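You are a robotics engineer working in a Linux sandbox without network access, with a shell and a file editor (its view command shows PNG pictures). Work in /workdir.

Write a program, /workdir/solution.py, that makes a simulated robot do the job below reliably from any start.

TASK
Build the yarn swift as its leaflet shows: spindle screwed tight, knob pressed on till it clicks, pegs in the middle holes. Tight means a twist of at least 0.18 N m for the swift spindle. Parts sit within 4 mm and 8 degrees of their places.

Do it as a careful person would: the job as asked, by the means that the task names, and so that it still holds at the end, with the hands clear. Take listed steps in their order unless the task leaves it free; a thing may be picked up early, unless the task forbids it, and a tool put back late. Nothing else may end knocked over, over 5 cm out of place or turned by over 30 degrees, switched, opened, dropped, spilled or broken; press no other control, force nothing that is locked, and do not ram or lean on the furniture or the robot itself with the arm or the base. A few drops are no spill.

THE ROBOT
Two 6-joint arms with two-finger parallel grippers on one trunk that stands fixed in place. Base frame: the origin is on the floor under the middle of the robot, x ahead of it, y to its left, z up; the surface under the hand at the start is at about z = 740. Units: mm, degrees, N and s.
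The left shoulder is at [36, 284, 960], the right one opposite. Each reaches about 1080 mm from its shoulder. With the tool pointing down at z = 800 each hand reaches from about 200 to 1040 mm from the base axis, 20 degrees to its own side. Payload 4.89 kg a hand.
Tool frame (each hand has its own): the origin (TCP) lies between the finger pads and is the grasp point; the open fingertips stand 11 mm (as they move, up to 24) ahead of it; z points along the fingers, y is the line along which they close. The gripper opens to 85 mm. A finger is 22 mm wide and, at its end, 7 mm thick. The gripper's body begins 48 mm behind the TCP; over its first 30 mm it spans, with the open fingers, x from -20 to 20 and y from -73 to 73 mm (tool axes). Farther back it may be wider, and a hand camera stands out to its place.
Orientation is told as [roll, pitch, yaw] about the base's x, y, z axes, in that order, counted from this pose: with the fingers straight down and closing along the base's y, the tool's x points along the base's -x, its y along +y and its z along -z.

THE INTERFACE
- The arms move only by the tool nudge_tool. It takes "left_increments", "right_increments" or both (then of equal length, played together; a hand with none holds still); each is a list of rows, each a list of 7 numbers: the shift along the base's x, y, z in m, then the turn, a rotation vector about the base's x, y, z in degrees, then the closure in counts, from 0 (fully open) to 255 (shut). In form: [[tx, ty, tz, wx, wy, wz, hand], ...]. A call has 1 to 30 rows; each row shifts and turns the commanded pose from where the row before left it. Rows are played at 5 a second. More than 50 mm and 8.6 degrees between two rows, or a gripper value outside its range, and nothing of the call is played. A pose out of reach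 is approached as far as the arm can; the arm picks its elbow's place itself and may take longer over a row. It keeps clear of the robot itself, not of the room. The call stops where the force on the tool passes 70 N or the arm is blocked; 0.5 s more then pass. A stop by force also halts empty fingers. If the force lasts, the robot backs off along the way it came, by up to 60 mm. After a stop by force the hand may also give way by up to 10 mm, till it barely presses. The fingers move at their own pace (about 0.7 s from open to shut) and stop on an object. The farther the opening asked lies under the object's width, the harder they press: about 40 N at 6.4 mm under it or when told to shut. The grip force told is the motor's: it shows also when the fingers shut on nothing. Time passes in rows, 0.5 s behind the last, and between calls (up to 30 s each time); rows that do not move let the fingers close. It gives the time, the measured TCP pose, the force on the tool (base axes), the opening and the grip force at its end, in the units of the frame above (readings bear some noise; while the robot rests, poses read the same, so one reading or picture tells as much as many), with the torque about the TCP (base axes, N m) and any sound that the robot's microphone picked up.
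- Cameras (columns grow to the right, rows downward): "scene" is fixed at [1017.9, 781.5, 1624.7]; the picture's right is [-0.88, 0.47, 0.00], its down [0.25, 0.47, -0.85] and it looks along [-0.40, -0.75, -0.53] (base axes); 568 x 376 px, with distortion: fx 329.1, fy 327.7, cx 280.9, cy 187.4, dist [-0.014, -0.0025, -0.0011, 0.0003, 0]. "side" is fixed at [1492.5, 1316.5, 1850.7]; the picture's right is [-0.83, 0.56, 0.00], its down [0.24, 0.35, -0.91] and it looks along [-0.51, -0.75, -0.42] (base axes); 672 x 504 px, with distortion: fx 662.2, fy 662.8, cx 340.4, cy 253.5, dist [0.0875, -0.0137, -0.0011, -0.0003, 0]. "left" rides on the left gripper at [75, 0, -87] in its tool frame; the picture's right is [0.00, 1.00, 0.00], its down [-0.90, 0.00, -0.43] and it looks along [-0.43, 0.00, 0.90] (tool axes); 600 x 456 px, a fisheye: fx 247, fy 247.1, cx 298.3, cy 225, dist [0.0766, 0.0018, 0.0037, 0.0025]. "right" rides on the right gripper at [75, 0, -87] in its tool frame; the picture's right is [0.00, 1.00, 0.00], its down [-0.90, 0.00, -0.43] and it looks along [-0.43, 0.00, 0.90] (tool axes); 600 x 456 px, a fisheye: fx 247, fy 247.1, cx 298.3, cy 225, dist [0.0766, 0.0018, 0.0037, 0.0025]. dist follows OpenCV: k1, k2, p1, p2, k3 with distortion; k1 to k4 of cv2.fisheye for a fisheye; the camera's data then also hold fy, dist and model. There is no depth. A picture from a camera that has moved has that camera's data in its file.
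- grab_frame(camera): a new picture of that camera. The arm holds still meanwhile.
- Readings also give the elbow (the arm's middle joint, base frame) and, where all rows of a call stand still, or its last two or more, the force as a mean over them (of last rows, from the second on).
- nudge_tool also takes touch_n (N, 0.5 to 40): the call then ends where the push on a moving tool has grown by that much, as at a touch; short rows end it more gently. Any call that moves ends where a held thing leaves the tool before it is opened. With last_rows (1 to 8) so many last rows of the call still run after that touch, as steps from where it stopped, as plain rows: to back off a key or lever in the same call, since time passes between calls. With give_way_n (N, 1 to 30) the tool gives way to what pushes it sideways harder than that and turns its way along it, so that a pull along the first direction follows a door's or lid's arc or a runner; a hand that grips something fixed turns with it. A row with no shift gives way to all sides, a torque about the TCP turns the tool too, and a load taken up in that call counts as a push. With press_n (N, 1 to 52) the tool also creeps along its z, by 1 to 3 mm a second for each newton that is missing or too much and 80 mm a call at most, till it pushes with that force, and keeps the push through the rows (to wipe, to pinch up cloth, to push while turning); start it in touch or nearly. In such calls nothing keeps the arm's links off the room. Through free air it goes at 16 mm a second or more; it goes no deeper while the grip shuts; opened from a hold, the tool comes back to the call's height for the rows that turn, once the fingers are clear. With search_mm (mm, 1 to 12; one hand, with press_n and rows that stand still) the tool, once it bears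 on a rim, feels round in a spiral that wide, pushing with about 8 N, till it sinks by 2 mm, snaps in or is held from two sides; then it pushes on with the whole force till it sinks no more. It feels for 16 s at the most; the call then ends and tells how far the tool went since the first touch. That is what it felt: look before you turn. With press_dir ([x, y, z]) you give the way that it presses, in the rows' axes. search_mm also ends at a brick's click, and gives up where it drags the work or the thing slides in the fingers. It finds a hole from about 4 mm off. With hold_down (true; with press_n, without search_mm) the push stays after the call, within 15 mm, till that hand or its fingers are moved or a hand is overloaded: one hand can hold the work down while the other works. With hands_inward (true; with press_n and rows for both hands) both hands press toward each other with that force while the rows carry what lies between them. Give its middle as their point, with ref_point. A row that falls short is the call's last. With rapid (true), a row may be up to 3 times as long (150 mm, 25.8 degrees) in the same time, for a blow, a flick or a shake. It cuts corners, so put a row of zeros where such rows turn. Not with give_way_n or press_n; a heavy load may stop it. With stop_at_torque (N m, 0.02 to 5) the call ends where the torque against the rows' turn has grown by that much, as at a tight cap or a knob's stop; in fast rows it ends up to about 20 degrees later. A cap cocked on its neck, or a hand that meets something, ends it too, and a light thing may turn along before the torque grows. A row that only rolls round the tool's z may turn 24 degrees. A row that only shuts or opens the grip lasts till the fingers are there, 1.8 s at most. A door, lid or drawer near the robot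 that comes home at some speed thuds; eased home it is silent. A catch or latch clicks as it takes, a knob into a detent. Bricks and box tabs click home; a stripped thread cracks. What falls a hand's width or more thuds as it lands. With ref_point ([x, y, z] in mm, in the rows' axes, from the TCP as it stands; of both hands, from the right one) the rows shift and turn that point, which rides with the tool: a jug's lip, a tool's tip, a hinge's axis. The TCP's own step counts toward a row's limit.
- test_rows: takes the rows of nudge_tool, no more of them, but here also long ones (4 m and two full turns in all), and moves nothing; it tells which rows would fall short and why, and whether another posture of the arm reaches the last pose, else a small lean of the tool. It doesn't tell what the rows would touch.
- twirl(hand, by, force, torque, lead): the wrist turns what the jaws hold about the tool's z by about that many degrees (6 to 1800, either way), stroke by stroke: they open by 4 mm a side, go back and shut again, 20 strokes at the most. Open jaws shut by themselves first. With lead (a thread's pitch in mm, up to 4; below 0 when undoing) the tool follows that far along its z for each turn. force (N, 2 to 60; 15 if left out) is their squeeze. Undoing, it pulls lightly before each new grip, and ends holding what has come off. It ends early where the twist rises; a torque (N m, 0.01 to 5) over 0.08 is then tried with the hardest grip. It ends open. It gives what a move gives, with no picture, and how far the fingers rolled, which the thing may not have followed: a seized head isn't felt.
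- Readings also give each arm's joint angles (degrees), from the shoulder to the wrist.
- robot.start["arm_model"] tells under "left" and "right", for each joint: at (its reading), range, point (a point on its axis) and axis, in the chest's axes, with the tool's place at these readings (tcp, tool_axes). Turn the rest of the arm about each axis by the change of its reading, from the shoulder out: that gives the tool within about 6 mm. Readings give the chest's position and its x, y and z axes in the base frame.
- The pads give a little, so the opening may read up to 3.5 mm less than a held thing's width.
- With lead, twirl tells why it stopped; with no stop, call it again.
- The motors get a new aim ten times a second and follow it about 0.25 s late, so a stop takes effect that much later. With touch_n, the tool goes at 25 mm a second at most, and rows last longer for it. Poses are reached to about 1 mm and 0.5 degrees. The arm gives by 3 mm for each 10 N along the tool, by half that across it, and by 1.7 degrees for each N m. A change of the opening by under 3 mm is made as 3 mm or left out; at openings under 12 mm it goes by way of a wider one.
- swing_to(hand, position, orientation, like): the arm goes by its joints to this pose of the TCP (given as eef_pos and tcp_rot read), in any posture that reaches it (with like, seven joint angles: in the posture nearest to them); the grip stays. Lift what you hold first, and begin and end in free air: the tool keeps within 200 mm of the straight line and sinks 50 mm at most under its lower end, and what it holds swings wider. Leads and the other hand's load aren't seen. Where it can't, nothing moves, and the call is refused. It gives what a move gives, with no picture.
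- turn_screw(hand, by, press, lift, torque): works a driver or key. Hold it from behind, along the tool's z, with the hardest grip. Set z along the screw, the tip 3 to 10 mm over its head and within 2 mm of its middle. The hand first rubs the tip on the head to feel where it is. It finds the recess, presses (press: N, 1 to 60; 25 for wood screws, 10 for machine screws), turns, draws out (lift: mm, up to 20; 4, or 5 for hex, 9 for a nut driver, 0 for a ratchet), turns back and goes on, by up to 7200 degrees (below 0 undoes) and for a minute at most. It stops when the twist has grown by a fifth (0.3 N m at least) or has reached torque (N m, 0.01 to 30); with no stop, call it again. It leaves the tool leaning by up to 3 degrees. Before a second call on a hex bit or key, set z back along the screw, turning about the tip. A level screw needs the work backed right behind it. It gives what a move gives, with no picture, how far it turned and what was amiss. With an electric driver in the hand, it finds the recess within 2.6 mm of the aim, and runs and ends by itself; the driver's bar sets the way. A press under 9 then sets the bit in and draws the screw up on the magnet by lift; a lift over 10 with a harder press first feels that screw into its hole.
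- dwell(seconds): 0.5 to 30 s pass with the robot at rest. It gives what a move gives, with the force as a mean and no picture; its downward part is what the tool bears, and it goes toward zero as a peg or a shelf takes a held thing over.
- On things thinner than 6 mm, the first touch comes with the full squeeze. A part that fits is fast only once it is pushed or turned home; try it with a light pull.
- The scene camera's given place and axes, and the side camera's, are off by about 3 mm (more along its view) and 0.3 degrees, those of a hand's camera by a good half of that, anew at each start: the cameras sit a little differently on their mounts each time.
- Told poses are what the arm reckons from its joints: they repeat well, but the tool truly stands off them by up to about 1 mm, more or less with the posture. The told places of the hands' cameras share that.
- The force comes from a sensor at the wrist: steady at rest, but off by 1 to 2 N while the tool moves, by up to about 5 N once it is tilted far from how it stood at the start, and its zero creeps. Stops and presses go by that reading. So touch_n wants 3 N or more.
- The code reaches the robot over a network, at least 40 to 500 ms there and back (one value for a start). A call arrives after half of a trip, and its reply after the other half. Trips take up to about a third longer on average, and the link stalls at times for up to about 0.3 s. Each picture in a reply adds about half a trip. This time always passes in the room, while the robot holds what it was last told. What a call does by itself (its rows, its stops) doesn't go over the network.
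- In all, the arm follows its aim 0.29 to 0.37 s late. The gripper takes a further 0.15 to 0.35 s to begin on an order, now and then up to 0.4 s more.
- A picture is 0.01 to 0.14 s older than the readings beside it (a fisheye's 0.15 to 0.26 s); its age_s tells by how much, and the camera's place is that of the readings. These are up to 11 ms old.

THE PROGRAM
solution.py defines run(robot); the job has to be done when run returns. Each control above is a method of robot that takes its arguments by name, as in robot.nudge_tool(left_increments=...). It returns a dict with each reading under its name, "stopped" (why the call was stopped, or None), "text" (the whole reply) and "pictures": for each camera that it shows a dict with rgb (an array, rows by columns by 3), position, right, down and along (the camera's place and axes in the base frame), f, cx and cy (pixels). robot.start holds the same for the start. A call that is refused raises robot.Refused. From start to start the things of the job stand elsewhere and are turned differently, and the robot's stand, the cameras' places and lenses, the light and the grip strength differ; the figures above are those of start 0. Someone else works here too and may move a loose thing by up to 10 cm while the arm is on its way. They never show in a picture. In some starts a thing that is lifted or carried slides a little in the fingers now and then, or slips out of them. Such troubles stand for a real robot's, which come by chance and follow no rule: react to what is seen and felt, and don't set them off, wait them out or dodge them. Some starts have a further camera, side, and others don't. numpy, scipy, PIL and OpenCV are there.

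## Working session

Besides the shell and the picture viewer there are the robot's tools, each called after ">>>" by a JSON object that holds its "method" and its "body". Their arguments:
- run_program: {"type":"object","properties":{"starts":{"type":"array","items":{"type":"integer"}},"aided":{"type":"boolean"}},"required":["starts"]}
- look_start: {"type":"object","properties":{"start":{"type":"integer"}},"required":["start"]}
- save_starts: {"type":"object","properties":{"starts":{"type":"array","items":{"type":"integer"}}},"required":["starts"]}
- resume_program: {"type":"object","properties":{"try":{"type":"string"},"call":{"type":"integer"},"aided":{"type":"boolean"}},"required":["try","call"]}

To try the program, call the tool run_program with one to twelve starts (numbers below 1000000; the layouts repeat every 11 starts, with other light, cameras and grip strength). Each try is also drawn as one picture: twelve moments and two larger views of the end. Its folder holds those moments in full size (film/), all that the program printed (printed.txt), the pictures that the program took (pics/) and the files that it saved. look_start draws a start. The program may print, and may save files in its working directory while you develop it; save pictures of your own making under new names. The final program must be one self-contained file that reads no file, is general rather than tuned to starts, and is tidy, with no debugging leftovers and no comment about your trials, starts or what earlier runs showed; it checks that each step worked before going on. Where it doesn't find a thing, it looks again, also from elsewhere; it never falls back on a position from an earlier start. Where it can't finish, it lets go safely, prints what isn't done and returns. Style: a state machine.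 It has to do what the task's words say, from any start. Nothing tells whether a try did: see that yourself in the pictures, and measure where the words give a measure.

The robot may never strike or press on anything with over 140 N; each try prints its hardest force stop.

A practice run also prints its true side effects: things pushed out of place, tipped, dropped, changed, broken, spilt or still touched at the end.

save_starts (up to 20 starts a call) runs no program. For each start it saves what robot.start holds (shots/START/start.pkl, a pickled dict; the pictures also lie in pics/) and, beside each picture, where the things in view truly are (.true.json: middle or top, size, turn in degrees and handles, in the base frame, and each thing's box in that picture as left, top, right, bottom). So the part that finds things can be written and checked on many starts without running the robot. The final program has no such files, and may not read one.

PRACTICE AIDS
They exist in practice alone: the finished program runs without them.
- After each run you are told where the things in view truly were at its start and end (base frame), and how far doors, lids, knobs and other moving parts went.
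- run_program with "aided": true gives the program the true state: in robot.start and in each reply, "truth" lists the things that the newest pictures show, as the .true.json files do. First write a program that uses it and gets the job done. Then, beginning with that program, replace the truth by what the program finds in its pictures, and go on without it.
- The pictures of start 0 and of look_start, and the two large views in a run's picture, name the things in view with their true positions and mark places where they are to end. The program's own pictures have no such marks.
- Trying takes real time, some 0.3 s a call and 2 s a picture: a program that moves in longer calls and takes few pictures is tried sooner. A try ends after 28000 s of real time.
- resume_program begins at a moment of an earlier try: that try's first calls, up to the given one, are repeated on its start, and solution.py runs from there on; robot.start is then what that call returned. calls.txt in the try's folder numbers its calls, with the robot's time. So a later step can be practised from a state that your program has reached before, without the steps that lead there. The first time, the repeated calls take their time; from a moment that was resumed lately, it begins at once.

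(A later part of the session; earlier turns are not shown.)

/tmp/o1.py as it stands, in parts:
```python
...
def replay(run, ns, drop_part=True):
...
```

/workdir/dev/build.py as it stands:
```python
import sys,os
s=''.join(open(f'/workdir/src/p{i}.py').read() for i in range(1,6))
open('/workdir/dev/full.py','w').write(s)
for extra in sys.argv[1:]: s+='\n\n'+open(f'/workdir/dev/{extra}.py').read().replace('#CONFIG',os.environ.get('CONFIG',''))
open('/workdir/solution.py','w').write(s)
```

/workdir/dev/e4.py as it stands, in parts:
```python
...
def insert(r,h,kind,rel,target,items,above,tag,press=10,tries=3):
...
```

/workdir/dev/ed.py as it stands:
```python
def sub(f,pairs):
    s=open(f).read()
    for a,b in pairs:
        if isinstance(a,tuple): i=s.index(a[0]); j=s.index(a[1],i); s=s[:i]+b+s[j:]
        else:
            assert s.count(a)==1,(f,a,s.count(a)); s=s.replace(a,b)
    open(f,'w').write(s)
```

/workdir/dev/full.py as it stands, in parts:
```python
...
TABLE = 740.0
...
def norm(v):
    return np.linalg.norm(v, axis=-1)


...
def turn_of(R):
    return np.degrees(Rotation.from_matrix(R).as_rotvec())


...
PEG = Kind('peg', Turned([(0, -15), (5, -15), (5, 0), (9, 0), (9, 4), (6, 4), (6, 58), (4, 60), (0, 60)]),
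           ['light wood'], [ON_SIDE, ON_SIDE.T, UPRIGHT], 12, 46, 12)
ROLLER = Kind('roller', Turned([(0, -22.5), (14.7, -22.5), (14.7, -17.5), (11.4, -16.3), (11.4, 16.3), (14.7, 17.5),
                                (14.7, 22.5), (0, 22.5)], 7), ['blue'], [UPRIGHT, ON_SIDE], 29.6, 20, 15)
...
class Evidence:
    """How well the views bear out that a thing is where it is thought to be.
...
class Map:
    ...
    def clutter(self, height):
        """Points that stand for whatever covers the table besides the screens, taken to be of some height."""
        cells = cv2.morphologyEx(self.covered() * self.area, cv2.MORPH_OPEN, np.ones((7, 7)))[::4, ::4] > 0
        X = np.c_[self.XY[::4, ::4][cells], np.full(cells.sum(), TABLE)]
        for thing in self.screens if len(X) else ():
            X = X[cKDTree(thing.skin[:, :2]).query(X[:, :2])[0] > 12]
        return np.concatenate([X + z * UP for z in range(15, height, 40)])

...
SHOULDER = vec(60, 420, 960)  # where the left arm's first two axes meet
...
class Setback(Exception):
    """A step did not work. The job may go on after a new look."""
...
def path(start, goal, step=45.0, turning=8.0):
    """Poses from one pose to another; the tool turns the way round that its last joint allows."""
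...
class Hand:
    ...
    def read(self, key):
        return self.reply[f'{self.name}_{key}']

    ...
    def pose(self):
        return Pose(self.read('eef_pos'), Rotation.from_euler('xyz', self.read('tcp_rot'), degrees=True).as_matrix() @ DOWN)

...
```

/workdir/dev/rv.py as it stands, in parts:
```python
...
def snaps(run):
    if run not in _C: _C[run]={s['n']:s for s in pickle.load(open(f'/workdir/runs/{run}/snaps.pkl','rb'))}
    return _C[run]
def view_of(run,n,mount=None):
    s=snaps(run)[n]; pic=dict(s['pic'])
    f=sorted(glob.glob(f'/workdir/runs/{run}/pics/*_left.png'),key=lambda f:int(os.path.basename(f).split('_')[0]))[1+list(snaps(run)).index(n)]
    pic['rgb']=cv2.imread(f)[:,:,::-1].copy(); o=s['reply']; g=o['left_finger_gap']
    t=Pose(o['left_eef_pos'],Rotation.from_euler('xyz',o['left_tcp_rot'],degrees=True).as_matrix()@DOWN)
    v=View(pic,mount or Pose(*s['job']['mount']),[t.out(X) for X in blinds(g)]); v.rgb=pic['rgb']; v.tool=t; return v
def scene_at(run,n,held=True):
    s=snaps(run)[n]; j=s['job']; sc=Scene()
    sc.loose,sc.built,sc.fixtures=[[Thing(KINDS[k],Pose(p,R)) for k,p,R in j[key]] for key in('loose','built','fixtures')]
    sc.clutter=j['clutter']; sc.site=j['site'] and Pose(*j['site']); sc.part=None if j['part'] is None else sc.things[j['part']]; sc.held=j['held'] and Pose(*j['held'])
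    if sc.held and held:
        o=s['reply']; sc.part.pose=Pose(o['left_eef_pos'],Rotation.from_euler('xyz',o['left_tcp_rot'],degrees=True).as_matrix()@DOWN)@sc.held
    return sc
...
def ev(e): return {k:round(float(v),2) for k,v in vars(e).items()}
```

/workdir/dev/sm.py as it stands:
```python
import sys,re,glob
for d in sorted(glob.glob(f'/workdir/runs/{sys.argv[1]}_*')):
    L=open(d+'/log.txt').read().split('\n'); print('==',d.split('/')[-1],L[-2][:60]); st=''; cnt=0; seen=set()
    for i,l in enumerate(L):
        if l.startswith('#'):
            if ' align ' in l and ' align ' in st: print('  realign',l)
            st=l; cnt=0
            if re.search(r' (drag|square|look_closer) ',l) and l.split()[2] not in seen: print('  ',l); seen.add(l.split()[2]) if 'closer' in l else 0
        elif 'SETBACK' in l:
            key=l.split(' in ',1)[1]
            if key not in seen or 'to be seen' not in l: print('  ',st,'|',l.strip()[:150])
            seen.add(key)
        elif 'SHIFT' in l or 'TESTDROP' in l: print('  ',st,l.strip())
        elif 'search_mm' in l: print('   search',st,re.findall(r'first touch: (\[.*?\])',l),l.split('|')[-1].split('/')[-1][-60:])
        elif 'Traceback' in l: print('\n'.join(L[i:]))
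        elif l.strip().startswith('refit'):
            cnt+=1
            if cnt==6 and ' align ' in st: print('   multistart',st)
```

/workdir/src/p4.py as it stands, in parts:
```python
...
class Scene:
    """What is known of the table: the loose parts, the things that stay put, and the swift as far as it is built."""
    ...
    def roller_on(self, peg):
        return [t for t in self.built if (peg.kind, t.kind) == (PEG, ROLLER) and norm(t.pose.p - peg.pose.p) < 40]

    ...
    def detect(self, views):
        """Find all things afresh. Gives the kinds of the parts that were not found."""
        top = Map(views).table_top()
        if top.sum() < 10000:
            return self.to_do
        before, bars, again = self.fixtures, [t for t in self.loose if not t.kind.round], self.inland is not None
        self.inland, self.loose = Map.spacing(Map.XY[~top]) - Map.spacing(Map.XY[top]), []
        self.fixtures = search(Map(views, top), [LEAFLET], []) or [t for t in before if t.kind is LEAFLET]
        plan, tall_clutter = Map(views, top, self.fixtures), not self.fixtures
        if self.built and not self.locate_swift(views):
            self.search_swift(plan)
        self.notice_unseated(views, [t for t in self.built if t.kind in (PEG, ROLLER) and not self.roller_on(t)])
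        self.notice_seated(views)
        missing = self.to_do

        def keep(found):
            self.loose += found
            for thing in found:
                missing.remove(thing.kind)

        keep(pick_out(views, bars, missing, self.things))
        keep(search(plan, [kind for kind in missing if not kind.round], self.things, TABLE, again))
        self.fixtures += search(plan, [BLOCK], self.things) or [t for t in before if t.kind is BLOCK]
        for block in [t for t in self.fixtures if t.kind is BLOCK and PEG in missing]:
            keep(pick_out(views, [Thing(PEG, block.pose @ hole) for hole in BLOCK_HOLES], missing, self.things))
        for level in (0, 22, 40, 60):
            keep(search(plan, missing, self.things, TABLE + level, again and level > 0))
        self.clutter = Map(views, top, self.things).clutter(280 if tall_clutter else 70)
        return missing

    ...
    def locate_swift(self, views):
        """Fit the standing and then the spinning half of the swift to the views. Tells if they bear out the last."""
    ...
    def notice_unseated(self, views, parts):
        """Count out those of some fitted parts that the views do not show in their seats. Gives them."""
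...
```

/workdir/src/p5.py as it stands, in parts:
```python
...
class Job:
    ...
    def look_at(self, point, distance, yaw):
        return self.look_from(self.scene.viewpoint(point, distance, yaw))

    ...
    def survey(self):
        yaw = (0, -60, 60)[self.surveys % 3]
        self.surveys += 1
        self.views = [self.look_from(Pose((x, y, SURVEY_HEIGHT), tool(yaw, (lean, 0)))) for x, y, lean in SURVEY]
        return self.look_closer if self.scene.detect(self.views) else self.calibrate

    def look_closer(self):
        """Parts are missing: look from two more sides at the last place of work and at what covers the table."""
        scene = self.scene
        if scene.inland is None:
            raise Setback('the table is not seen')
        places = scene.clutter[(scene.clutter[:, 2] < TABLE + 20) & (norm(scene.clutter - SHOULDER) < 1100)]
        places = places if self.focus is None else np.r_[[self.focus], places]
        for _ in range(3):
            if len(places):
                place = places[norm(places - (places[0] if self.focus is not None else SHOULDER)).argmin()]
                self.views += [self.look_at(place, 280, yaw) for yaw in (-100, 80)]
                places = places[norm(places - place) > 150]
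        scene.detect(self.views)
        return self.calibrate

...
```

```bash
cd /workdir && cat > /tmp/o2.py <<'E'
exec(open('/tmp/o1.py').read().split("if __name__")[0])
_r=Scene.refit
def r2(self,views,thing,*a):
    b=thing.pose; e=_r(self,views,thing,*a); print('       ',thing.kind.name,b.p,thing.pose.p-b.p,turn_of(thing.pose.R@b.R.T),ev(e)); return e
Scene.refit=r2
for run,a,b in [('020_start1',526,541),('021_start4',536,551),('021_start4',572,587),('021_start4',695,701),('020_start2',421,436),('020_start2',528,543),('020_start2',552,567),('020_start2',576,591),('020_start7',650,656),('020_start1',620,626)]:
    S=snaps(run); ns=[n for n in S if a<=n<=b]
    sc=scene_at(run,ns[0],False); vs=[view_of(run,n) for n in ns]; ok=sc.locate_swift(vs)
    print(run,a,ok)
    bare=[t for t in sc.built if t.kind in (PEG, ROLLER) and (S[a]['state']=='inspect' or not sc.roller_on(t))]
    gone=sc.notice_unseated(vs,bare)
    print('   gone',[(t.kind.name,t.pose.p) for t in gone])
E
OMP_NUM_THREADS=1 python3 /tmp/o2.py
```

```text
020_start1 526 True
        peg [ 458.7 -146.   800. ] [0.4 0.4 0. ] [ 0.1  0.  -0. ] {'shown': 1.92, 'colour': 0.83, 'bare': 0.0, 'edges': 0.65, 'votes': 93.0, 'good': 1.0}
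        peg [ 404.5 -317.7  800. ] [0. 0. 0.] [ 0. -0.  0.] {'shown': 1.47, 'colour': 0.72, 'bare': 0.0, 'edges': 0.32, 'votes': 55.0, 'good': 0.0}
        peg [ 344.8 -205.3  800. ] [0.5 0.3 0. ] [-0.3 -0.1  0. ] {'shown': 1.47, 'colour': 0.85, 'bare': 0.0, 'edges': 0.46, 'votes': 83.0, 'good': 1.0}
        roller [ 517.8 -259.9  826.5] [-1.5  1.   0.6] [ 0.  -0.2  0. ] {'shown': 2.51, 'colour': 0.96, 'bare': 0.0, 'edges': 0.71, 'votes': 233.0, 'good': 1.0}
   gone [('peg', array([ 404.2, -318.6,  799. ]))]
021_start4 536 True
        peg [641.6 -71.1 800. ] [-0.3 -0.5 -0. ] [ 0.1 -0.3  0. ] {'shown': 3.03, 'colour': 0.86, 'bare': 0.0, 'edges': 0.63, 'votes': 128.0, 'good': 1.0}
        peg [583.9  41.4 800. ] [-0.1 -0.1 -0.1] [-0.7  0.2  0. ] {'shown': 2.94, 'colour': 0.83, 'bare': 0.0, 'edges': 0.77, 'votes': 217.0, 'good': 1.0}
        peg [698.3  99.7 800. ] [-0.2 -1.3 -0. ] [-1.   0.2  0. ] {'shown': 3.68, 'colour': 0.76, 'bare': 0.0, 'edges': 0.73, 'votes': 220.0, 'good': 1.0}
        peg [755.2 -13.8 800. ] [-0.5 -0.1 -0.2] [-0.1  0.4  0. ] {'shown': 3.68, 'colour': 0.8, 'bare': 0.0, 'edges': 0.73, 'votes': 238.0, 'good': 1.0}
   gone []
021_start4 572 True
        peg [642.1 -71.9 800. ] [-0.6 -0.9 -0. ] [-0.5  0.   0. ] {'shown': 2.21, 'colour': 0.84, 'bare': 0.0, 'edges': 0.54, 'votes': 73.0, 'good': 1.0}
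        peg [584.3  40.6 800. ] [ 0.3  0.3 -0.1] [-0.4  0.1  0. ] {'shown': 2.94, 'colour': 0.69, 'bare': 0.0, 'edges': 0.71, 'votes': 195.0, 'good': 1.0}
        peg [698.7  99.  800. ] [ 0.1 -1.8 -0.1] [-1.5  0.1 -0. ] {'shown': 4.4, 'colour': 0.63, 'bare': 0.0, 'edges': 0.78, 'votes': 306.0, 'good': 1.0}
        peg [755.7 -14.5 800. ] [ 0.2 -0.4  0. ] [-0.6 -0.1 -0. ] {'shown': 2.94, 'colour': 0.74, 'bare': 0.0, 'edges': 0.72, 'votes': 196.0, 'good': 1.0}
   gone []
021_start4 695 True
        peg [640.6 -70.8 800. ] [0. 0. 0.] [-0. -0. -0.] {'shown': 0.42, 'colour': 0.0, 'bare': 0.0, 'edges': 0.34, 'votes': -2.0, 'good': 0.0}
        peg [584.6  42.6 800. ] [ 0.2  0.9 -0.1] [-0.2  0.1  0. ] {'shown': 0.42, 'colour': 0.92, 'bare': 0.0, 'edges': 0.92, 'votes': 52.0, 'good': 1.0}
        peg [700.   99.1 800. ] [-0.5 -0.2 -0.1] [ 0. -0.  0.] {'shown': 0.42, 'colour': 0.78, 'bare': 0.0, 'edges': 0.95, 'votes': 55.0, 'good': 1.0}
        peg [755.1 -15.3 800. ] [ 0.6 -0.5 -0.2] [0.2 0.1 0. ] {'shown': 0.42, 'colour': 0.85, 'bare': 0.0, 'edges': 0.96, 'votes': 54.0, 'good': 1.0}
        roller [584.9  43.6 826.5] [ 0.   0.2 -0.3] [0.1 0.1 0. ] {'shown': 2.38, 'colour': 0.99, 'bare': 0.0, 'edges': 0.8, 'votes': 216.0, 'good': 1.0}
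        roller [699.5  98.8 826.5] [ 0.2  0.5 -0.2] [ 0.2 -0.5  0. ] {'shown': 2.46, 'colour': 0.96, 'bare': 0.0, 'edges': 0.86, 'votes': 237.0, 'good': 1.0}
        roller [755.8 -15.9 826.5] [-0.3 -0.3 -0.3] [-0.1 -0.3  0. ] {'shown': 2.31, 'colour': 0.99, 'bare': 0.0, 'edges': 0.81, 'votes': 255.0, 'good': 1.0}
        roller [640.5 -70.8 826.5] [ 0.7  1.3 -0.7] [-0.3  0.2  0. ] {'shown': 2.35, 'colour': 0.99, 'bare': 0.0, 'edges': 0.74, 'votes': 211.0, 'good': 1.0}
   gone [('peg', array([640.3, -71.3, 800.5])), ('roller', array([641.3, -69.5, 825.8]))]
020_start2 421 True
   gone []
020_start2 528 True
        peg [813.6  84.  800. ] [-0.3 -1.3 -0.2] [-0.5  0.5  0. ] {'shown': 3.08, 'colour': 0.65, 'bare': 0.0, 'edges': 0.7, 'votes': 172.0, 'good': 1.0}
        peg [770.3 -35.7 800. ] [-0.5 -0.3 -0.2] [-0.4  0.9 -0. ] {'shown': 3.68, 'colour': 0.82, 'bare': 0.0, 'edges': 0.63, 'votes': 179.0, 'good': 1.0}
        peg [650.7   7.4 800. ] [-1.2 -0.6 -0.2] [-1. -0.  0.] {'shown': 3.68, 'colour': 0.81, 'bare': 0.0, 'edges': 0.57, 'votes': 111.0, 'good': 1.0}
   gone []
020_start2 552 True
        peg [814.2  83.5 800. ] [ 0.2 -3.3 -0.1] [-2.7 -0.2 -0. ] {'shown': 3.68, 'colour': 0.63, 'bare': 0.0, 'edges': 0.63, 'votes': 176.0, 'good': 1.0}
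        peg [771.1 -36.2 800. ] [ 0.2 -0.7 -0.1] [-0.5 -0.1 -0. ] {'shown': 2.94, 'colour': 0.75, 'bare': 0.0, 'edges': 0.8, 'votes': 226.0, 'good': 1.0}
        peg [651.3   6.8 800. ] [-0.8 -0.6 -0.2] [-0.7  0.  -0. ] {'shown': 3.68, 'colour': 0.74, 'bare': 0.0, 'edges': 0.7, 'votes': 210.0, 'good': 1.0}
   gone [('peg', array([814.2,  82.8, 799.6]))]
020_start2 576 True
        peg [813.7  83.5 800. ] [ 0.4 -1.7 -0.2] [-1.3 -0.   0. ] {'shown': 2.96, 'colour': 0.64, 'bare': 0.0, 'edges': 0.71, 'votes': 159.0, 'good': 1.0}
        peg [770.7 -36.2 800. ] [-0.3 -0.6 -0.1] [-0.5 -0.  -0. ] {'shown': 3.74, 'colour': 0.76, 'bare': 0.0, 'edges': 0.55, 'votes': 81.0, 'good': 1.0}
        peg [651.    6.6 800. ] [-0.7 -0.7 -0.1] [-0.9 -0.2 -0. ] {'shown': 2.92, 'colour': 0.74, 'bare': 0.0, 'edges': 0.7, 'votes': 156.0, 'good': 1.0}
   gone []
020_start7 650 True
        peg [606.1 -38.  800. ] [0.2 0.1 0. ] [-0.1  0.1  0. ] {'shown': 0.42, 'colour': 0.87, 'bare': 0.0, 'edges': 0.95, 'votes': 48.0, 'good': 1.0}
        peg [ 701.1 -122.1  800. ] [-0.2 -0.6  0. ] [ 0.1  0.  -0. ] {'shown': 0.42, 'colour': 0.82, 'bare': 0.0, 'edges': 0.92, 'votes': 52.0, 'good': 1.0}
        peg [691.1  57.6 800. ] [-0.3 -0.   0.1] [-0. -0. -0.] {'shown': 0.42, 'colour': 0.72, 'bare': 0.0, 'edges': 0.78, 'votes': 43.0, 'good': 1.0}
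        peg [785.8 -27.8 800. ] [0.4 0.  0. ] [-0.   0.1 -0. ] {'shown': 0.42, 'colour': 0.85, 'bare': 0.0, 'edges': 0.96, 'votes': 53.0, 'good': 1.0}
        roller [606.4 -37.9 826.5] [ 0.4 -0.4  0.3] [-0.   0.2  0. ] {'shown': 2.38, 'colour': 0.99, 'bare': 0.0, 'edges': 0.76, 'votes': 198.0, 'good': 1.0}
        roller [690.7  57.6 826.5] [ 0.1 -0.1  0.4] [-0.2 -0.2 -0. ] {'shown': 2.37, 'colour': 0.9, 'bare': 0.0, 'edges': 0.8, 'votes': 219.0, 'good': 1.0}
        roller [786.2 -27.7 826.5] [ 0.4 -0.4  0.1] [-0.1 -0.5 -0. ] {'shown': 2.31, 'colour': 0.99, 'bare': 0.0, 'edges': 0.85, 'votes': 256.0, 'good': 1.0}
        roller [ 700.9 -122.9  826.5] [ 0.1 -0.7  0.1] [-0.4 -0.2 -0. ] {'shown': 2.41, 'colour': 0.99, 'bare': 0.0, 'edges': 0.77, 'votes': 197.0, 'good': 1.0}
   gone []
020_start1 620 True
        peg [ 456.4 -145.   800. ] [-0.1  0.4  0.1] [-0.1  0.   0. ] {'shown': 0.42, 'colour': 0.82, 'bare': 0.0, 'edges': 0.94, 'votes': 53.0, 'good': 1.0}
        peg [ 517.6 -256.3  800. ] [1.  0.3 0.1] [-0.1  0.2  0. ] {'shown': 0.42, 'colour': 0.84, 'bare': 0.0, 'edges': 0.95, 'votes': 48.0, 'good': 1.0}
        peg [ 407.4 -318.2  800. ] [-0.5 -0.6  0.1] [ 0.2 -0.1 -0. ] {'shown': 0.42, 'colour': 0.83, 'bare': 0.0, 'edges': 0.96, 'votes': 48.0, 'good': 1.0}
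        peg [ 344.3 -207.7  800. ] [ 0. -0.  0.] [-0.1  0.1  0. ] {'shown': 0.42, 'colour': 0.82, 'bare': 0.0, 'edges': 0.92, 'votes': 52.0, 'good': 1.0}
        roller [ 518.8 -256.   826.5] [-0.2 -0.5  0.2] [-0.4 -0.5 -0. ] {'shown': 2.31, 'colour': 0.99, 'bare': 0.0, 'edges': 0.77, 'votes': 204.0, 'good': 1.0}
        roller [ 344.4 -207.6  826.5] [ 0.2 -1.   0.3] [ 0.1 -0.1  0. ] {'shown': 2.4, 'colour': 0.99, 'bare': 0.0, 'edges': 0.71, 'votes': 187.0, 'good': 1.0}
        roller [ 456.3 -144.5  826.5] [ 0.2 -1.   0.3] [-0.  -0.3 -0. ] {'shown': 2.42, 'colour': 0.96, 'bare': 0.0, 'edges': 0.81, 'votes': 225.0, 'good': 1.0}
        roller [ 406.7 -319.   826.5] [0.2 0.2 0.3] [ 0.2 -0.3  0. ] {'shown': 2.39, 'colour': 0.97, 'bare': 0.0, 'edges': 0.83, 'votes': 235.0, 'good': 1.0}
   gone []
```

```bash
cd /workdir && python3 - <<'E'
import sys; sys.path.insert(0,'dev')
from ed import sub
sub('src/p4.py',[
("""        self.notice_unseated(views, [t for t in self.built if t.kind in (PEG, ROLLER) and not self.roller_on(t)])
""","""        exposed = [t for t in self.built if t.kind in (PEG, ROLLER) and not self.roller_on(t)]
        self.notice_unseated(views, [t for t in exposed if Evidence(views, t, self.things).votes < 0])
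"""),
])
sub('src/p5.py',[
(('''        """Parts are missing: look''','''        scene.detect(self.views)
        return self.calibrate

    def calibrate'''),'''        """Parts are missing: look from two more sides at the last places of work and at what covers the table."""
        scene = self.scene
        if scene.inland is None:
            raise Setback('the table is not seen')
        covered = scene.clutter[(scene.clutter[:, 2] < TABLE + 20) & (norm(scene.clutter - SHOULDER) < 1100)]
        places = [p for p in (self.focus, scene.site and scene.site.p) if p is not None]
        places += sorted(covered, key=lambda p: norm(p - SHOULDER))
        for _ in range(3):
            if places:
                self.views += [self.look_at(places[0], 280, yaw) for yaw in (-100, 80)]
                places = [p for p in places if norm(p - places[0]) > 150]
'''),
])
E
python3 dev/build.py && OMP_NUM_THREADS=1 python3 /tmp/o2.py | grep gone; cat > /tmp/o4.py <<'E'
exec(open('/tmp/o1.py').read().split("if __name__")[0])
for run,a,b in [('020_start1',526,541),('020_start2',552,567),('020_start2',528,549),('020_start2',421,442)]: replay(run,(a,b))
E
OMP_NUM_THREADS=1 python3 /tmp/o4.py
```

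```text
   gone [('peg', array([ 404.2, -318.6,  799. ]))]
   gone []
   gone []
   gone [('peg', array([640.3, -71.3, 800.5])), ('roller', array([641.3, -69.5, 825.8]))]
   gone []
   gone []
   gone [('peg', array([814.2,  82.8, 799.6]))]
   gone []
   gone []
   gone []
020_start1 [526, 529, 532, 535, 538, 541] survey built 12 -> 12 missing [] 7s clutter 572
    roller [752.3 -56.7 762.9] tilt 0 usual 1.0 
    roller [452.5 100.2 762.9] tilt 0 usual 1.0 
    roller [698.  -81.8 762.8] tilt 0 usual 1.0 
020_start2 [552, 555, 558, 561, 564, 567] survey built 10 -> 10 missing ['peg'] 13s clutter 914
    roller [652.2 -65.5 762.5] tilt 0 usual 1.0 
    roller [560.   36.3 762.4] tilt 0 usual 1.0 
    roller [410.1 115.5 762.3] tilt 0 usual 1.0 
    roller [539.7 -95.2 762.3] tilt 0 usual 1.0 
020_start2 [528, 531, 534, 537, 540, 543, 546, 549] survey built 10 -> 10 missing ['peg'] 16s clutter 946
    roller [651.7 -65.  761.8] tilt 0 usual 1.0 
    roller [538.8 -94.3 761.9] tilt 0 usual 1.0 
    roller [559.3  37.3 762.2] tilt 0 usual 1.0 
    roller [409.3 116.5 762. ] tilt 0 usual 1.0 
020_start2 [421, 424, 427, 430, 433, 436, 439, 442] survey built 7 -> 7 missing ['peg'] 16s clutter 988
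    peg [469.2  12.3 765.9] tilt 0 usual 0.0 
    peg [467.2 -32.6 765.9] tilt 0 usual 0.0 
    peg [465.3 -77.6 765.9] tilt 0 usual 0.0 
    roller [559.3  36.9 762.2] tilt 0 usual 1.0 
    roller [538.9 -94.7 762.1] tilt 0 usual 1.0 
    roller [651.6 -65.6 762.2] tilt 0 usual 1.0 
    roller [409.7 116.2 762.1] tilt 0 usual 1.0 
```

```bash
cd /workdir && python3 dev/build.py dbg
```

```text
(no output)
```

>>> {"method": "run_program", "body": {"starts": [100,101,102,103,104,105,106,107], "aided": true}}

```text
start 100: the program ran to its end; ended at 1442 s after 732 calls; force stops 0; side effects: none; picture: runs/023_start100/film.png
truly, at the start (base frame, mm): lower swift foot middle [665.0, 112.0, 750.0], turned 107.0 degrees; upper swift foot middle [830.0, 85.0, 750.0], turned 77.0 degrees; bearing washer middle [753.0, 154.0, 744.0], turned -76.0 degrees; swift arm middle [946.0, 32.0, 748.0], turned -91.0 degrees; swift arm middle [1028.0, 53.0, 748.0], turned -101.0 degrees; swift peg middle [517.0, 102.0, 788.0], turned -176.0 degrees; yarn roller middle [696.0, -80.0, 762.0], turned 60.0 degrees; swift peg middle [520.0, 57.0, 788.0], turned -176.0 degrees; yarn roller middle [621.0, -50.0, 762.0], turned 159.0 degrees; swift peg middle [522.0, 12.0, 788.0], turned -176.0 degrees; yarn roller middle [751.0, -55.0, 762.0], turned -92.0 degrees; swift peg middle [525.0, -33.0, 788.0], turned -176.0 degrees; yarn roller middle [452.0, 102.0, 762.0], turned -27.0 degrees; swift spindle middle [453.0, -127.0, 755.0], turned 167.0 degrees; swift knob middle [522.0, 164.0, 750.0], turned 140.0 degrees; peg block middle [523.0, 7.0, 753.0], turned -176.0 degrees
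truly, at the end (base frame, mm): lower swift foot middle [439.0, -232.0, 750.0], turned 128.0 degrees; upper swift foot middle [439.0, -232.0, 750.0], turned 39.0 degrees; bearing washer middle [439.0, -233.0, 780.0], turned -120.0 degrees; swift arm middle [439.0, -232.0, 792.0], turned -97.0 degrees; swift arm middle [439.0, -232.0, 792.0], turned -7.0 degrees; swift peg middle [528.0, -243.0, 822.0], turned 163.0 degrees; yarn roller middle [450.0, -143.0, 826.0], turned 43.0 degrees; swift peg middle [428.0, -322.0, 822.0], turned 156.0 degrees; yarn roller middle [429.0, -321.0, 826.0], turned 130.0 degrees; swift peg middle [350.0, -222.0, 822.0], turned -167.0 degrees; yarn roller middle [528.0, -243.0, 826.0], turned -102.0 degrees; swift peg middle [450.0, -143.0, 822.0], turned 151.0 degrees; yarn roller middle [350.0, -223.0, 826.0], turned -51.0 degrees; swift spindle middle [439.0, -232.0, 777.0], turned -35.0 degrees; swift knob middle [439.0, -232.0, 812.0], turned 110.0 degrees; peg block middle [523.0, 7.0, 753.0], turned -176.0 degrees
Setback: the upper arm does not go into its place.
Setback: the hand did not get there: out of reach.
Setback: the upper arm is not seen in the jaws.
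Setback: the peg is not seen in its place.
Setback: the peg is not seen in its place.
The yarn swift is built.

start 101: the program ran to its end; ended at 954 s after 616 calls; force stops 0; side effects: none; picture: runs/023_start101/film.png
truly, at the start (base frame, mm): lower swift foot middle [750.0, -40.0, 750.0], turned -103.0 degrees; upper swift foot middle [831.0, 44.0, 750.0], turned -92.0 degrees; bearing washer middle [520.0, 135.0, 744.0], turned 96.0 degrees; swift arm middle [896.0, -116.0, 748.0], turned -92.0 degrees; swift arm middle [963.0, -21.0, 748.0], turned -90.0 degrees; swift peg middle [471.0, 56.0, 788.0], turned 178.0 degrees; yarn roller middle [409.0, 115.0, 762.0], turned -21.0 degrees; swift peg middle [469.0, 11.0, 788.0], turned 178.0 degrees; yarn roller middle [651.0, -66.0, 762.0], turned 64.0 degrees; swift peg middle [467.0, -34.0, 788.0], turned 178.0 degrees; yarn roller middle [539.0, -95.0, 762.0], turned -14.0 degrees; swift peg middle [465.0, -79.0, 788.0], turned 178.0 degrees; yarn roller middle [600.0, 28.0, 762.0], turned 98.0 degrees; swift spindle middle [362.0, -209.0, 755.0], turned 171.0 degrees; swift knob middle [589.0, 143.0, 750.0], turned 101.0 degrees; yarn swift leaflet middle [632.0, -343.0, 873.0], turned -171.0 degrees
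truly, at the end (base frame, mm): lower swift foot middle [741.0, 49.0, 750.0], turned -107.0 degrees; upper swift foot middle [741.0, 49.0, 750.0], turned -17.0 degrees; bearing washer middle [740.0, 49.0, 780.0], turned 86.0 degrees; swift arm middle [741.0, 49.0, 792.0], turned -63.0 degrees; swift arm middle [741.0, 49.0, 792.0], turned -153.0 degrees; swift peg middle [699.0, 129.0, 822.0], turned -168.0 degrees; yarn roller middle [660.0, 8.0, 826.0], turned -22.0 degrees; swift peg middle [821.0, 90.0, 822.0], turned -177.0 degrees; yarn roller middle [699.0, 130.0, 826.0], turned 78.0 degrees; swift peg middle [782.0, -31.0, 822.0], turned -178.0 degrees; yarn roller middle [822.0, 89.0, 826.0], turned 7.0 degrees; swift peg middle [660.0, 9.0, 822.0], turned -154.0 degrees; yarn roller middle [782.0, -31.0, 826.0], turned 95.0 degrees; swift spindle middle [741.0, 49.0, 777.0], turned 102.0 degrees; swift knob middle [741.0, 49.0, 812.0], turned 100.0 degrees; peg block middle [467.0, -39.0, 753.0], turned 178.0 degrees
Setback: the peg is not seen in its place.
Setback: the peg is not seen under the roller.
The yarn swift is built.

start 102: the program ran to its end; ended at 994 s after 618 calls; force stops 0; side effects: none; picture: runs/023_start102/film.png
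truly, at the start (base frame, mm): lower swift foot middle [681.0, 140.0, 750.0], turned -14.0 degrees; upper swift foot middle [839.0, 59.0, 750.0], turned -89.0 degrees; bearing washer middle [510.0, -36.0, 744.0], turned 154.0 degrees; swift arm middle [902.0, 48.0, 748.0], turned -93.0 degrees; swift arm middle [992.0, 31.0, 748.0], turned -86.0 degrees; swift peg middle [438.0, 114.0, 788.0], turned 180.0 degrees; yarn roller middle [594.0, 20.0, 762.0], turned 166.0 degrees; swift peg middle [438.0, 69.0, 788.0], turned 180.0 degrees; yarn roller middle [467.0, 169.0, 762.0], turned -63.0 degrees; swift peg middle [438.0, 24.0, 788.0], turned 180.0 degrees; yarn roller middle [303.0, -200.0, 762.0], turned 58.0 degrees; swift peg middle [437.0, -21.0, 788.0], turned 180.0 degrees; yarn roller middle [356.0, 191.0, 762.0], turned 106.0 degrees; swift spindle middle [591.0, -57.0, 755.0], turned 46.0 degrees; swift knob middle [522.0, 145.0, 750.0], turned 177.0 degrees; yarn swift leaflet middle [613.0, -237.0, 873.0], turned 174.0 degrees
truly, at the end (base frame, mm): lower swift foot middle [736.0, 42.0, 750.0], turned -100.0 degrees; upper swift foot middle [736.0, 42.0, 750.0], turned -10.0 degrees; bearing washer middle [737.0, 42.0, 780.0], turned 169.0 degrees; swift arm middle [736.0, 42.0, 792.0], turned -56.0 degrees; swift arm middle [736.0, 42.0, 792.0], turned -147.0 degrees; swift peg middle [661.0, -8.0, 822.0], turned -174.0 degrees; yarn roller middle [786.0, -32.0, 826.0], turned 173.0 degrees; swift peg middle [812.0, 91.0, 822.0], turned -172.0 degrees; yarn roller middle [812.0, 91.0, 826.0], turned -62.0 degrees; swift peg middle [686.0, 116.0, 822.0], turned -169.0 degrees; yarn roller middle [685.0, 116.0, 826.0], turned 96.0 degrees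; swift peg middle [787.0, -32.0, 822.0], turned -167.0 degrees; yarn roller middle [661.0, -8.0, 826.0], turned 88.0 degrees; swift spindle middle [736.0, 42.0, 777.0], turned -74.0 degrees; swift knob middle [736.0, 42.0, 812.0], turned 177.0 degrees; peg block middle [438.0, 19.0, 753.0], turned 180.0 degrees
Setback: the spindle is not seen where it lay.
Setback: the peg is not seen where it lay.
The yarn swift is built.

start 103: the program ran to its end; ended at 942 s after 555 calls; force stops 0; side effects: none; picture: runs/023_start103/film.png
truly, at the start (base frame, mm): lower swift foot middle [671.0, 17.0, 750.0], turned 113.0 degrees; upper swift foot middle [819.0, 139.0, 750.0], turned -78.0 degrees; bearing washer middle [319.0, 193.0, 744.0], turned -125.0 degrees; swift arm middle [902.0, 51.0, 748.0], turned -87.0 degrees; swift arm middle [978.0, 2.0, 748.0], turned -85.0 degrees; swift peg middle [397.0, 199.0, 788.0], turned -159.0 degrees; yarn roller middle [531.0, 144.0, 762.0], turned -158.0 degrees; swift peg middle [413.0, 157.0, 788.0], turned -159.0 degrees; yarn roller middle [333.0, -107.0, 762.0], turned -53.0 degrees; swift peg middle [430.0, 115.0, 788.0], turned -159.0 degrees; yarn roller middle [301.0, 9.0, 762.0], turned -86.0 degrees; swift peg middle [446.0, 73.0, 788.0], turned -159.0 degrees; yarn roller middle [305.0, 68.0, 762.0], turned -178.0 degrees; swift spindle middle [409.0, -97.0, 755.0], turned -8.0 degrees; swift knob middle [680.0, 239.0, 750.0], turned -30.0 degrees; yarn swift leaflet middle [662.0, -250.0, 873.0], turned 178.0 degrees
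truly, at the end (base frame, mm): lower swift foot middle [671.0, 16.0, 750.0], turned 113.0 degrees; upper swift foot middle [671.0, 16.0, 750.0], turned -157.0 degrees; bearing washer middle [671.0, 16.0, 780.0], turned -125.0 degrees; swift arm middle [671.0, 16.0, 792.0], turned -112.0 degrees; swift arm middle [671.0, 16.0, 792.0], turned 158.0 degrees; swift peg middle [754.0, -16.0, 822.0], turned -178.0 degrees; yarn roller middle [704.0, 99.0, 826.0], turned -158.0 degrees; swift peg middle [704.0, 100.0, 822.0], turned -158.0 degrees; yarn roller middle [586.0, 50.0, 826.0], turned -24.0 degrees; swift peg middle [587.0, 50.0, 822.0], turned -137.0 degrees; yarn roller middle [637.0, -68.0, 826.0], turned -71.0 degrees; swift peg middle [637.0, -67.0, 822.0], turned -163.0 degrees; yarn roller middle [754.0, -16.0, 826.0], turned -164.0 degrees; swift spindle middle [671.0, 16.0, 777.0], turned -54.0 degrees; swift knob middle [671.0, 16.0, 812.0], turned -44.0 degrees; peg block middle [431.0, 110.0, 753.0], turned -159.0 degrees
Setback: the upper arm is not seen in the jaws.
The yarn swift is built.

start 104: the program ran to its end; ended at 938 s after 570 calls; force stops 0; side effects: none; picture: runs/023_start104/film.png
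truly, at the start (base frame, mm): lower swift foot middle [656.0, -21.0, 750.0], turned 135.0 degrees; upper swift foot middle [805.0, 60.0, 750.0], turned 90.0 degrees; bearing washer middle [668.0, 119.0, 744.0], turned 142.0 degrees; swift arm middle [870.0, 27.0, 748.0], turned -95.0 degrees; swift arm middle [976.0, 73.0, 748.0], turned -82.0 degrees; swift peg middle [449.0, 102.0, 788.0], turned -160.0 degrees; yarn roller middle [352.0, 59.0, 762.0], turned -107.0 degrees; swift peg middle [464.0, 60.0, 788.0], turned -160.0 degrees; yarn roller middle [361.0, -11.0, 762.0], turned -160.0 degrees; swift peg middle [479.0, 17.0, 788.0], turned -160.0 degrees; yarn roller middle [365.0, -136.0, 762.0], turned -23.0 degrees; swift peg middle [494.0, -25.0, 788.0], turned -160.0 degrees; yarn roller middle [436.0, 180.0, 762.0], turned 40.0 degrees; swift spindle middle [472.0, -157.0, 755.0], turned 153.0 degrees; swift knob middle [609.0, 175.0, 750.0], turned -99.0 degrees; yarn swift leaflet middle [786.0, -286.0, 873.0], turned -170.0 degrees
truly, at the end (base frame, mm): lower swift foot middle [655.0, -26.0, 750.0], turned 155.0 degrees; upper swift foot middle [655.0, -26.0, 750.0], turned 66.0 degrees; bearing washer middle [655.0, -26.0, 780.0], turned 127.0 degrees; swift arm middle [655.0, -26.0, 792.0], turned -69.0 degrees; swift arm middle [655.0, -26.0, 792.0], turned -159.0 degrees; swift peg middle [622.0, 57.0, 822.0], turned -155.0 degrees; yarn roller middle [572.0, -59.0, 826.0], turned -114.0 degrees; swift peg middle [739.0, 7.0, 822.0], turned -152.0 degrees; yarn roller middle [739.0, 6.0, 826.0], turned -152.0 degrees; swift peg middle [688.0, -110.0, 822.0], turned -157.0 degrees; yarn roller middle [687.0, -110.0, 826.0], turned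 -7.0 degrees; swift peg middle [571.0, -59.0, 822.0], turned 174.0 degrees; yarn roller middle [622.0, 57.0, 826.0], turned 40.0 degrees; swift spindle middle [655.0, -26.0, 777.0], turned 88.0 degrees; swift knob middle [655.0, -26.0, 812.0], turned 49.0 degrees; peg block middle [480.0, 12.0, 753.0], turned -160.0 degrees
Setback: the hand did not get there: stopped in row 11 (left hand): the held thing left the tool; the commanded pose is now the measured one.
The yarn swift is built.

start 105: the program ran to its end; ended at 1208 s after 744 calls; force stops 0; side effects: none; picture: runs/023_start105/film.png
truly, at the start (base frame, mm): lower swift foot middle [654.0, -148.0, 750.0], turned -76.0 degrees; upper swift foot middle [813.0, -141.0, 750.0], turned 79.0 degrees; bearing washer middle [599.0, 22.0, 744.0], turned 99.0 degrees; swift arm middle [921.0, -30.0, 748.0], turned -81.0 degrees; swift arm middle [1056.0, -52.0, 748.0], turned -92.0 degrees; swift peg middle [500.0, 27.0, 788.0], turned 180.0 degrees; yarn roller middle [575.0, -159.0, 762.0], turned -69.0 degrees; swift peg middle [500.0, -18.0, 788.0], turned 180.0 degrees; yarn roller middle [652.0, 85.0, 762.0], turned 165.0 degrees; swift peg middle [500.0, -63.0, 788.0], turned 180.0 degrees; yarn roller middle [436.0, 82.0, 762.0], turned 10.0 degrees; swift peg middle [500.0, -108.0, 788.0], turned 180.0 degrees; yarn roller middle [736.0, 41.0, 762.0], turned 166.0 degrees; swift spindle middle [402.0, -208.0, 755.0], turned -164.0 degrees; swift knob middle [389.0, -25.0, 750.0], turned -177.0 degrees; yarn swift leaflet middle [632.0, -399.0, 873.0], turned -175.0 degrees
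truly, at the end (base frame, mm): lower swift foot middle [663.0, -108.0, 750.0], turned -121.0 degrees; upper swift foot middle [663.0, -108.0, 750.0], turned -31.0 degrees; bearing washer middle [664.0, -108.0, 780.0], turned 98.0 degrees; swift arm middle [663.0, -108.0, 792.0], turned -77.0 degrees; swift arm middle [663.0, -108.0, 792.0], turned -166.0 degrees; swift peg middle [683.0, -195.0, 822.0], turned 176.0 degrees; yarn roller middle [750.0, -87.0, 826.0], turned -53.0 degrees; swift peg middle [750.0, -86.0, 822.0], turned -179.0 degrees; yarn roller middle [642.0, -21.0, 826.0], turned 171.0 degrees; swift peg middle [642.0, -20.0, 822.0], turned -167.0 degrees; yarn roller middle [683.0, -195.0, 826.0], turned -7.0 degrees; swift peg middle [575.0, -129.0, 822.0], turned 179.0 degrees; yarn roller middle [575.0, -128.0, 826.0], turned 157.0 degrees; swift spindle middle [663.0, -108.0, 777.0], turned 77.0 degrees; swift knob middle [663.0, -108.0, 812.0], turned -162.0 degrees; peg block middle [500.0, -68.0, 753.0], turned 180.0 degrees
Setback: the lower foot is not seen where it lay.
Setback: the peg is not seen in its place.
Setback: the peg is not seen under the roller.
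Setback: the peg is not seen under the roller.
Setback: the peg is not seen under the roller.
The yarn swift is built.

start 106: the program ran to its end; ended at 1043 s after 631 calls; force stops 0; side effects: none; picture: runs/023_start106/film.png
truly, at the start (base frame, mm): lower swift foot middle [766.0, -135.0, 750.0], turned 90.0 degrees; upper swift foot middle [840.0, -141.0, 750.0], turned -88.0 degrees; bearing washer middle [340.0, -241.0, 744.0], turned -149.0 degrees; swift arm middle [898.0, -138.0, 748.0], turned -93.0 degrees; swift arm middle [964.0, -128.0, 748.0], turned -97.0 degrees; swift peg middle [451.0, -103.0, 788.0], turned -174.0 degrees; yarn roller middle [382.0, -133.0, 762.0], turned -172.0 degrees; swift peg middle [455.0, -147.0, 788.0], turned -174.0 degrees; yarn roller middle [610.0, -87.0, 762.0], turned -107.0 degrees; swift peg middle [460.0, -192.0, 788.0], turned -174.0 degrees; yarn roller middle [683.0, -47.0, 762.0], turned -101.0 degrees; swift peg middle [465.0, -237.0, 788.0], turned -174.0 degrees; yarn roller middle [614.0, -173.0, 762.0], turned 95.0 degrees; swift spindle middle [654.0, -221.0, 755.0], turned -130.0 degrees; swift knob middle [510.0, -6.0, 750.0], turned -17.0 degrees; yarn swift leaflet middle [605.0, -442.0, 873.0], turned -178.0 degrees
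truly, at the end (base frame, mm): lower swift foot middle [692.0, -35.0, 750.0], turned 45.0 degrees; upper swift foot middle [692.0, -35.0, 750.0], turned -45.0 degrees; bearing washer middle [692.0, -35.0, 780.0], turned -119.0 degrees; swift arm middle [692.0, -35.0, 792.0], turned -89.0 degrees; swift arm middle [692.0, -35.0, 792.0], turned 1.0 degrees; swift peg middle [602.0, -36.0, 822.0], turned -126.0 degrees; yarn roller middle [694.0, -124.0, 826.0], turned -157.0 degrees; swift peg middle [694.0, -124.0, 822.0], turned -153.0 degrees; yarn roller middle [602.0, -35.0, 826.0], turned -84.0 degrees; swift peg middle [690.0, 55.0, 822.0], turned -144.0 degrees; yarn roller middle [691.0, 56.0, 826.0], turned -82.0 degrees; swift peg middle [782.0, -33.0, 822.0], turned -144.0 degrees; yarn roller middle [782.0, -34.0, 826.0], turned 113.0 degrees; swift spindle middle [692.0, -35.0, 777.0], turned -108.0 degrees; swift knob middle [692.0, -35.0, 812.0], turned -17.0 degrees; peg block middle [461.0, -197.0, 753.0], turned -174.0 degrees
The yarn swift is built.

start 107: the program ran to its end; ended at 945 s after 568 calls; force stops 0; side effects: none; picture: runs/023_start107/film.png
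truly, at the start (base frame, mm): lower swift foot middle [725.0, -15.0, 750.0], turned 86.0 degrees; upper swift foot middle [804.0, 18.0, 750.0], turned -101.0 degrees; bearing washer middle [565.0, -112.0, 744.0], turned 42.0 degrees; swift arm middle [885.0, 2.0, 748.0], turned -88.0 degrees; swift arm middle [978.0, 42.0, 748.0], turned -92.0 degrees; swift peg middle [462.0, 31.0, 788.0], turned 175.0 degrees; yarn roller middle [626.0, 8.0, 762.0], turned -39.0 degrees; swift peg middle [458.0, -14.0, 788.0], turned 175.0 degrees; yarn roller middle [562.0, 28.0, 762.0], turned 178.0 degrees; swift peg middle [454.0, -59.0, 788.0], turned 175.0 degrees; yarn roller middle [496.0, 137.0, 762.0], turned 22.0 degrees; swift peg middle [450.0, -104.0, 788.0], turned 175.0 degrees; yarn roller middle [362.0, 17.0, 762.0], turned -57.0 degrees; swift spindle middle [372.0, -132.0, 755.0], turned 161.0 degrees; swift knob middle [543.0, 194.0, 750.0], turned 57.0 degrees; yarn swift leaflet middle [742.0, -257.0, 873.0], turned 179.0 degrees
truly, at the end (base frame, mm): lower swift foot middle [737.0, 102.0, 750.0], turned 57.0 degrees; upper swift foot middle [737.0, 102.0, 750.0], turned -33.0 degrees; bearing washer middle [737.0, 103.0, 780.0], turned 56.0 degrees; swift arm middle [737.0, 102.0, 792.0], turned -79.0 degrees; swift arm middle [737.0, 102.0, 792.0], turned -169.0 degrees; swift peg middle [649.0, 86.0, 822.0], turned 161.0 degrees; yarn roller middle [825.0, 120.0, 826.0], turned -23.0 degrees; swift peg middle [754.0, 14.0, 822.0], turned -171.0 degrees; yarn roller middle [720.0, 190.0, 826.0], turned -173.0 degrees; swift peg middle [720.0, 190.0, 822.0], turned -155.0 degrees; yarn roller middle [649.0, 86.0, 826.0], turned 22.0 degrees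; swift peg middle [825.0, 119.0, 822.0], turned -159.0 degrees; yarn roller middle [754.0, 14.0, 826.0], turned -36.0 degrees; swift spindle middle [737.0, 102.0, 777.0], turned 91.0 degrees; swift knob middle [737.0, 102.0, 812.0], turned 57.0 degrees; peg block middle [453.0, -64.0, 753.0], turned 175.0 degrees
The yarn swift is built.
```

```bash
cd /workdir; python3 dev/sm.py 023 | cut -c1-220
```

```text
== 023_start100 END 1442.3 732
   multistart #50 t=94.9 align lower foot
   #93 t=161.7 plan spindle SHIFT [ 450.6 -138.   754.9] -> [ 440.  -108.   754.4] width 29 spare 16 lean 0 roll -57
   multistart #105 t=181.9 align spindle
   multistart #135 t=232.1 align spindle
   search #137 t=233.2 lower spindle ['[-3.7, 1.0, -9.5]'] ain, or is held from two sides; the commanded pose is now th
   search #247 t=485.3 lower lower arm ['[-1.4, 0.2, -1.6]']  the left tool went since the first touch: [-1.4, 0.2, -1.6]
   #262 t=525.4 drag upper arm
   search #312 t=629.2 lower upper arm [] rm can: row 1, 2, 3 (row 1: the arm would meet the robot's b
   search #312 t=629.2 lower upper arm [] rm can: row 1, 2, 3 (row 1: the arm would meet the robot's b
   search #322 t=666.6 lower upper arm [] rm can: row 1, 2, 3 (row 1: the arm would meet the robot's b
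   search #322 t=666.6 lower upper arm [] rm can: row 1, 2, 3 (row 1: the arm would meet the robot's b
   search #334 t=706.5 lower upper arm [] rm can: row 1, 2, 3 (row 1: the arm would meet the robot's b
   search #334 t=706.5 lower upper arm [] rm can: row 1, 2, 3 (row 1: the arm would meet the robot's b
   #334 t=706.5 lower upper arm | SETBACK #341 in lower: the upper arm does not go into its place
   #375 t=822.0 lower upper arm | SETBACK #377 in lower: the hand did not get there: out of reach
   multistart #380 t=845.7 align upper arm
   #380 t=845.7 align upper arm | SETBACK #382 in align: the upper arm is not seen in the jaws
   multistart #422 t=932.6 align upper arm
   search #424 t=933.7 lower upper arm ['[0.5, 0.4, -9.7]'] ain, or is held from two sides; the commanded pose is now th
   #499 t=1053.4 release peg | SETBACK #503 in release: the peg is not seen in its place
   #568 t=1166.1 release peg | SETBACK #572 in release: the peg is not seen in its place
   multistart #685 t=1361.8 align roller
== 023_start101 END 954.2 616
   search #180 t=318.4 lower washer ['[-0.2, -0.4, -3.3]'] the left tool went since the first touch: [-0.2, -0.4, -3.3]
   #196 t=355.2 plan roller SHIFT [599.8  28.9 762.6] -> [572.   48.  762.5] width 30 spare 16 lean 0 roll -6
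   search #236 t=413.3 lower lower arm ['[-1.3, -1.0, -18.4]'] ain, or is held from two sides; the commanded pose is now th
   #249 t=433.7 plan upper arm SHIFT [963.8 -20.3 748.3] -> [908.  -0. 748.] width 28 spare 16 lean 42 roll 91
   multistart #349 t=571.3 align peg
   #353 t=575.7 release peg | SETBACK #357 in release: the peg is not seen in its place
   multistart #422 t=674.2 align peg
   multistart #451 t=713.0 align peg
   multistart #533 t=830.5 align roller
   multistart #561 t=872.5 align roller
   #561 t=872.5 align roller | SETBACK #563 in align: the peg is not seen under the roller
   multistart #597 t=923.7 align roller
== 023_start102 END 994.3 618
   multistart #47 t=87.1 align lower foot
   multistart #71 t=119.3 align upper foot
   #79 t=128.5 examine spindle | SETBACK #83 in examine: the spindle is not seen where it lay
   #108 t=175.9 plan spindle SHIFT [584.7 -50.6 755.4] -> [584.  -60.  754.4] width 66 spare 16 lean 0 roll 77
   search #154 t=241.3 lower spindle ['[0.4, -2.4, -9.6]'] ain, or is held from two sides; the commanded pose is now th
   search #262 t=459.0 lower lower arm ['[-0.7, 0.1, -18.4]'] ain, or is held from two sides; the commanded pose is now th
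   #275 t=479.1 plan upper arm SHIFT [991.2  31.1 748.3] -> [896.  72. 748.] width 28 spare 16 lean 42 roll 92
   multistart #287 t=499.2 align upper arm
   #362 t=599.6 examine peg | SETBACK #366 in examine: the peg is not seen where it lay
   multistart #399 t=659.3 align peg
   multistart #566 t=909.7 align roller
== 023_start103 END 942.1 555
   multistart #46 t=85.4 align upper foot
   search #48 t=86.4 lower upper foot ['[0.6, -0.2, -8.7]'] ain, or is held from two sides; the commanded pose is now th
   #60 t=106.9 plan spindle SHIFT [408.9 -88.6 753.6] -> [404.  -72.  754.4] width 29 spare 16 lean 25 roll -61
   multistart #231 t=434.1 align upper arm
   #231 t=434.1 align upper arm | SETBACK #233 in align: the upper arm is not seen in the jaws
   #247 t=464.0 plan upper arm SHIFT [977.3   1.5 748. ] -> [848.  72. 748.] width 28 spare 16 lean 42 roll 99
   multistart #286 t=527.4 align upper arm
   multistart #430 t=739.5 align peg
== 023_start104 END 938.4 570
   search #74 t=121.4 lower upper foot ['[-0.1, 0.4, -8.9]'] ain, or is held from two sides; the commanded pose is now th
   #86 t=140.5 plan spindle SHIFT [ 467.9 -165.9  754.2] -> [ 452.  -180.   754.4] width 29 spare 16 lean 0 roll -73
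   search #123 t=197.1 lower spindle ['[1.6, -0.2, -9.7]'] ain, or is held from two sides; the commanded pose is now th
   #291 t=503.5 carry knob | SETBACK #292 in carry: the hand did not get there: stopped in row 11 (left hand): the held thing left the tool; the commanded pose is now the measured
   multistart #364 t=619.1 align peg
   multistart #389 t=657.2 align peg
   multistart #439 t=731.4 align peg
== 023_start105 END 1207.6 744
   #34 t=65.1 plan roller SHIFT [ 574.7 -159.6  762.5] -> [ 536.  -240.   762.5] width 30 spare 16 lean 0 roll -7
   multistart #46 t=85.5 align roller
   #58 t=100.3 pick lower foot | SETBACK #62 in pick: the lower foot is not seen where it lay
   search #151 t=249.8 lower spindle ['[-0.6, -0.7, -9.1]'] ain, or is held from two sides; the commanded pose is now th
   search #247 t=445.5 lower washer ['[0.3, 0.9, -24.2]'] ain, or is held from two sides; the commanded pose is now th
   #290 t=514.3 drag upper arm
   #321 t=572.1 plan upper arm SHIFT [1046.1  -18.7  748.1] -> [812. -48. 748.] width 28 spare 16 lean 30 roll 123
   multistart #454 t=764.2 align peg
   #460 t=770.9 release peg | SETBACK #464 in release: the peg is not seen in its place
   multistart #553 t=912.1 align roller
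   multistart #583 t=956.7 align roller
   multistart #609 t=996.1 align roller
   #609 t=996.1 align roller | SETBACK #611 in align: the peg is not seen under the roller
   multistart #637 t=1037.9 align roller
   #637 t=1037.9 align roller | SETBACK #639 in align: the peg is not seen under the roller
   #666 t=1080.9 align roller | SETBACK #668 in align: the peg is not seen under the roller
   multistart #723 t=1172.8 align roller
== 023_start106 END 1042.6 631
   #33 t=54.5 plan roller SHIFT [684.2 -47.1 762.5] -> [ 548.  -120.   762.5] width 30 spare 16 lean 0 roll -3
   multistart #46 t=76.2 align roller
   #59 t=91.0 plan roller SHIFT [611.1 -86.6 762.4] -> [ 548.  -192.   762.5] width 30 spare 16 lean 0 roll 2
   search #129 t=188.8 lower upper foot ['[-1.7, -0.1, -8.9]'] ain, or is held from two sides; the commanded pose is now th
   #142 t=216.3 plan spindle SHIFT [ 661.6 -227.8  752.5] -> [ 680.  -180.   754.4] width 29 spare 16 lean 25 roll -1
   multistart #267 t=464.2 align washer
   search #269 t=465.1 lower washer ['[0.8, 0.0, -3.9]']  the left tool went since the first touch: [0.8, 0.0, -3.9]
   #310 t=542.5 drag upper arm
== 023_start107 END 945.3 568
   search #74 t=115.0 lower upper foot ['[-2.0, 0.4, -3.0]']  the left tool went since the first touch: [-2.0, 0.4, -3.0]
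   #88 t=152.3 plan spindle SHIFT [ 367.9 -141.3  754.8] -> [ 356.  -144.   754.4] width 29 spare 16 lean 0 roll -61
   search #243 t=431.9 lower lower arm ['[-1.5, -2.2, -18.3]'] ain, or is held from two sides; the commanded pose is now th
   #255 t=452.3 drag upper arm
   multistart #300 t=534.0 align upper arm
   multistart #364 t=628.4 align peg
   multistart #388 t=664.0 align peg
   multistart #415 t=705.6 align peg
```

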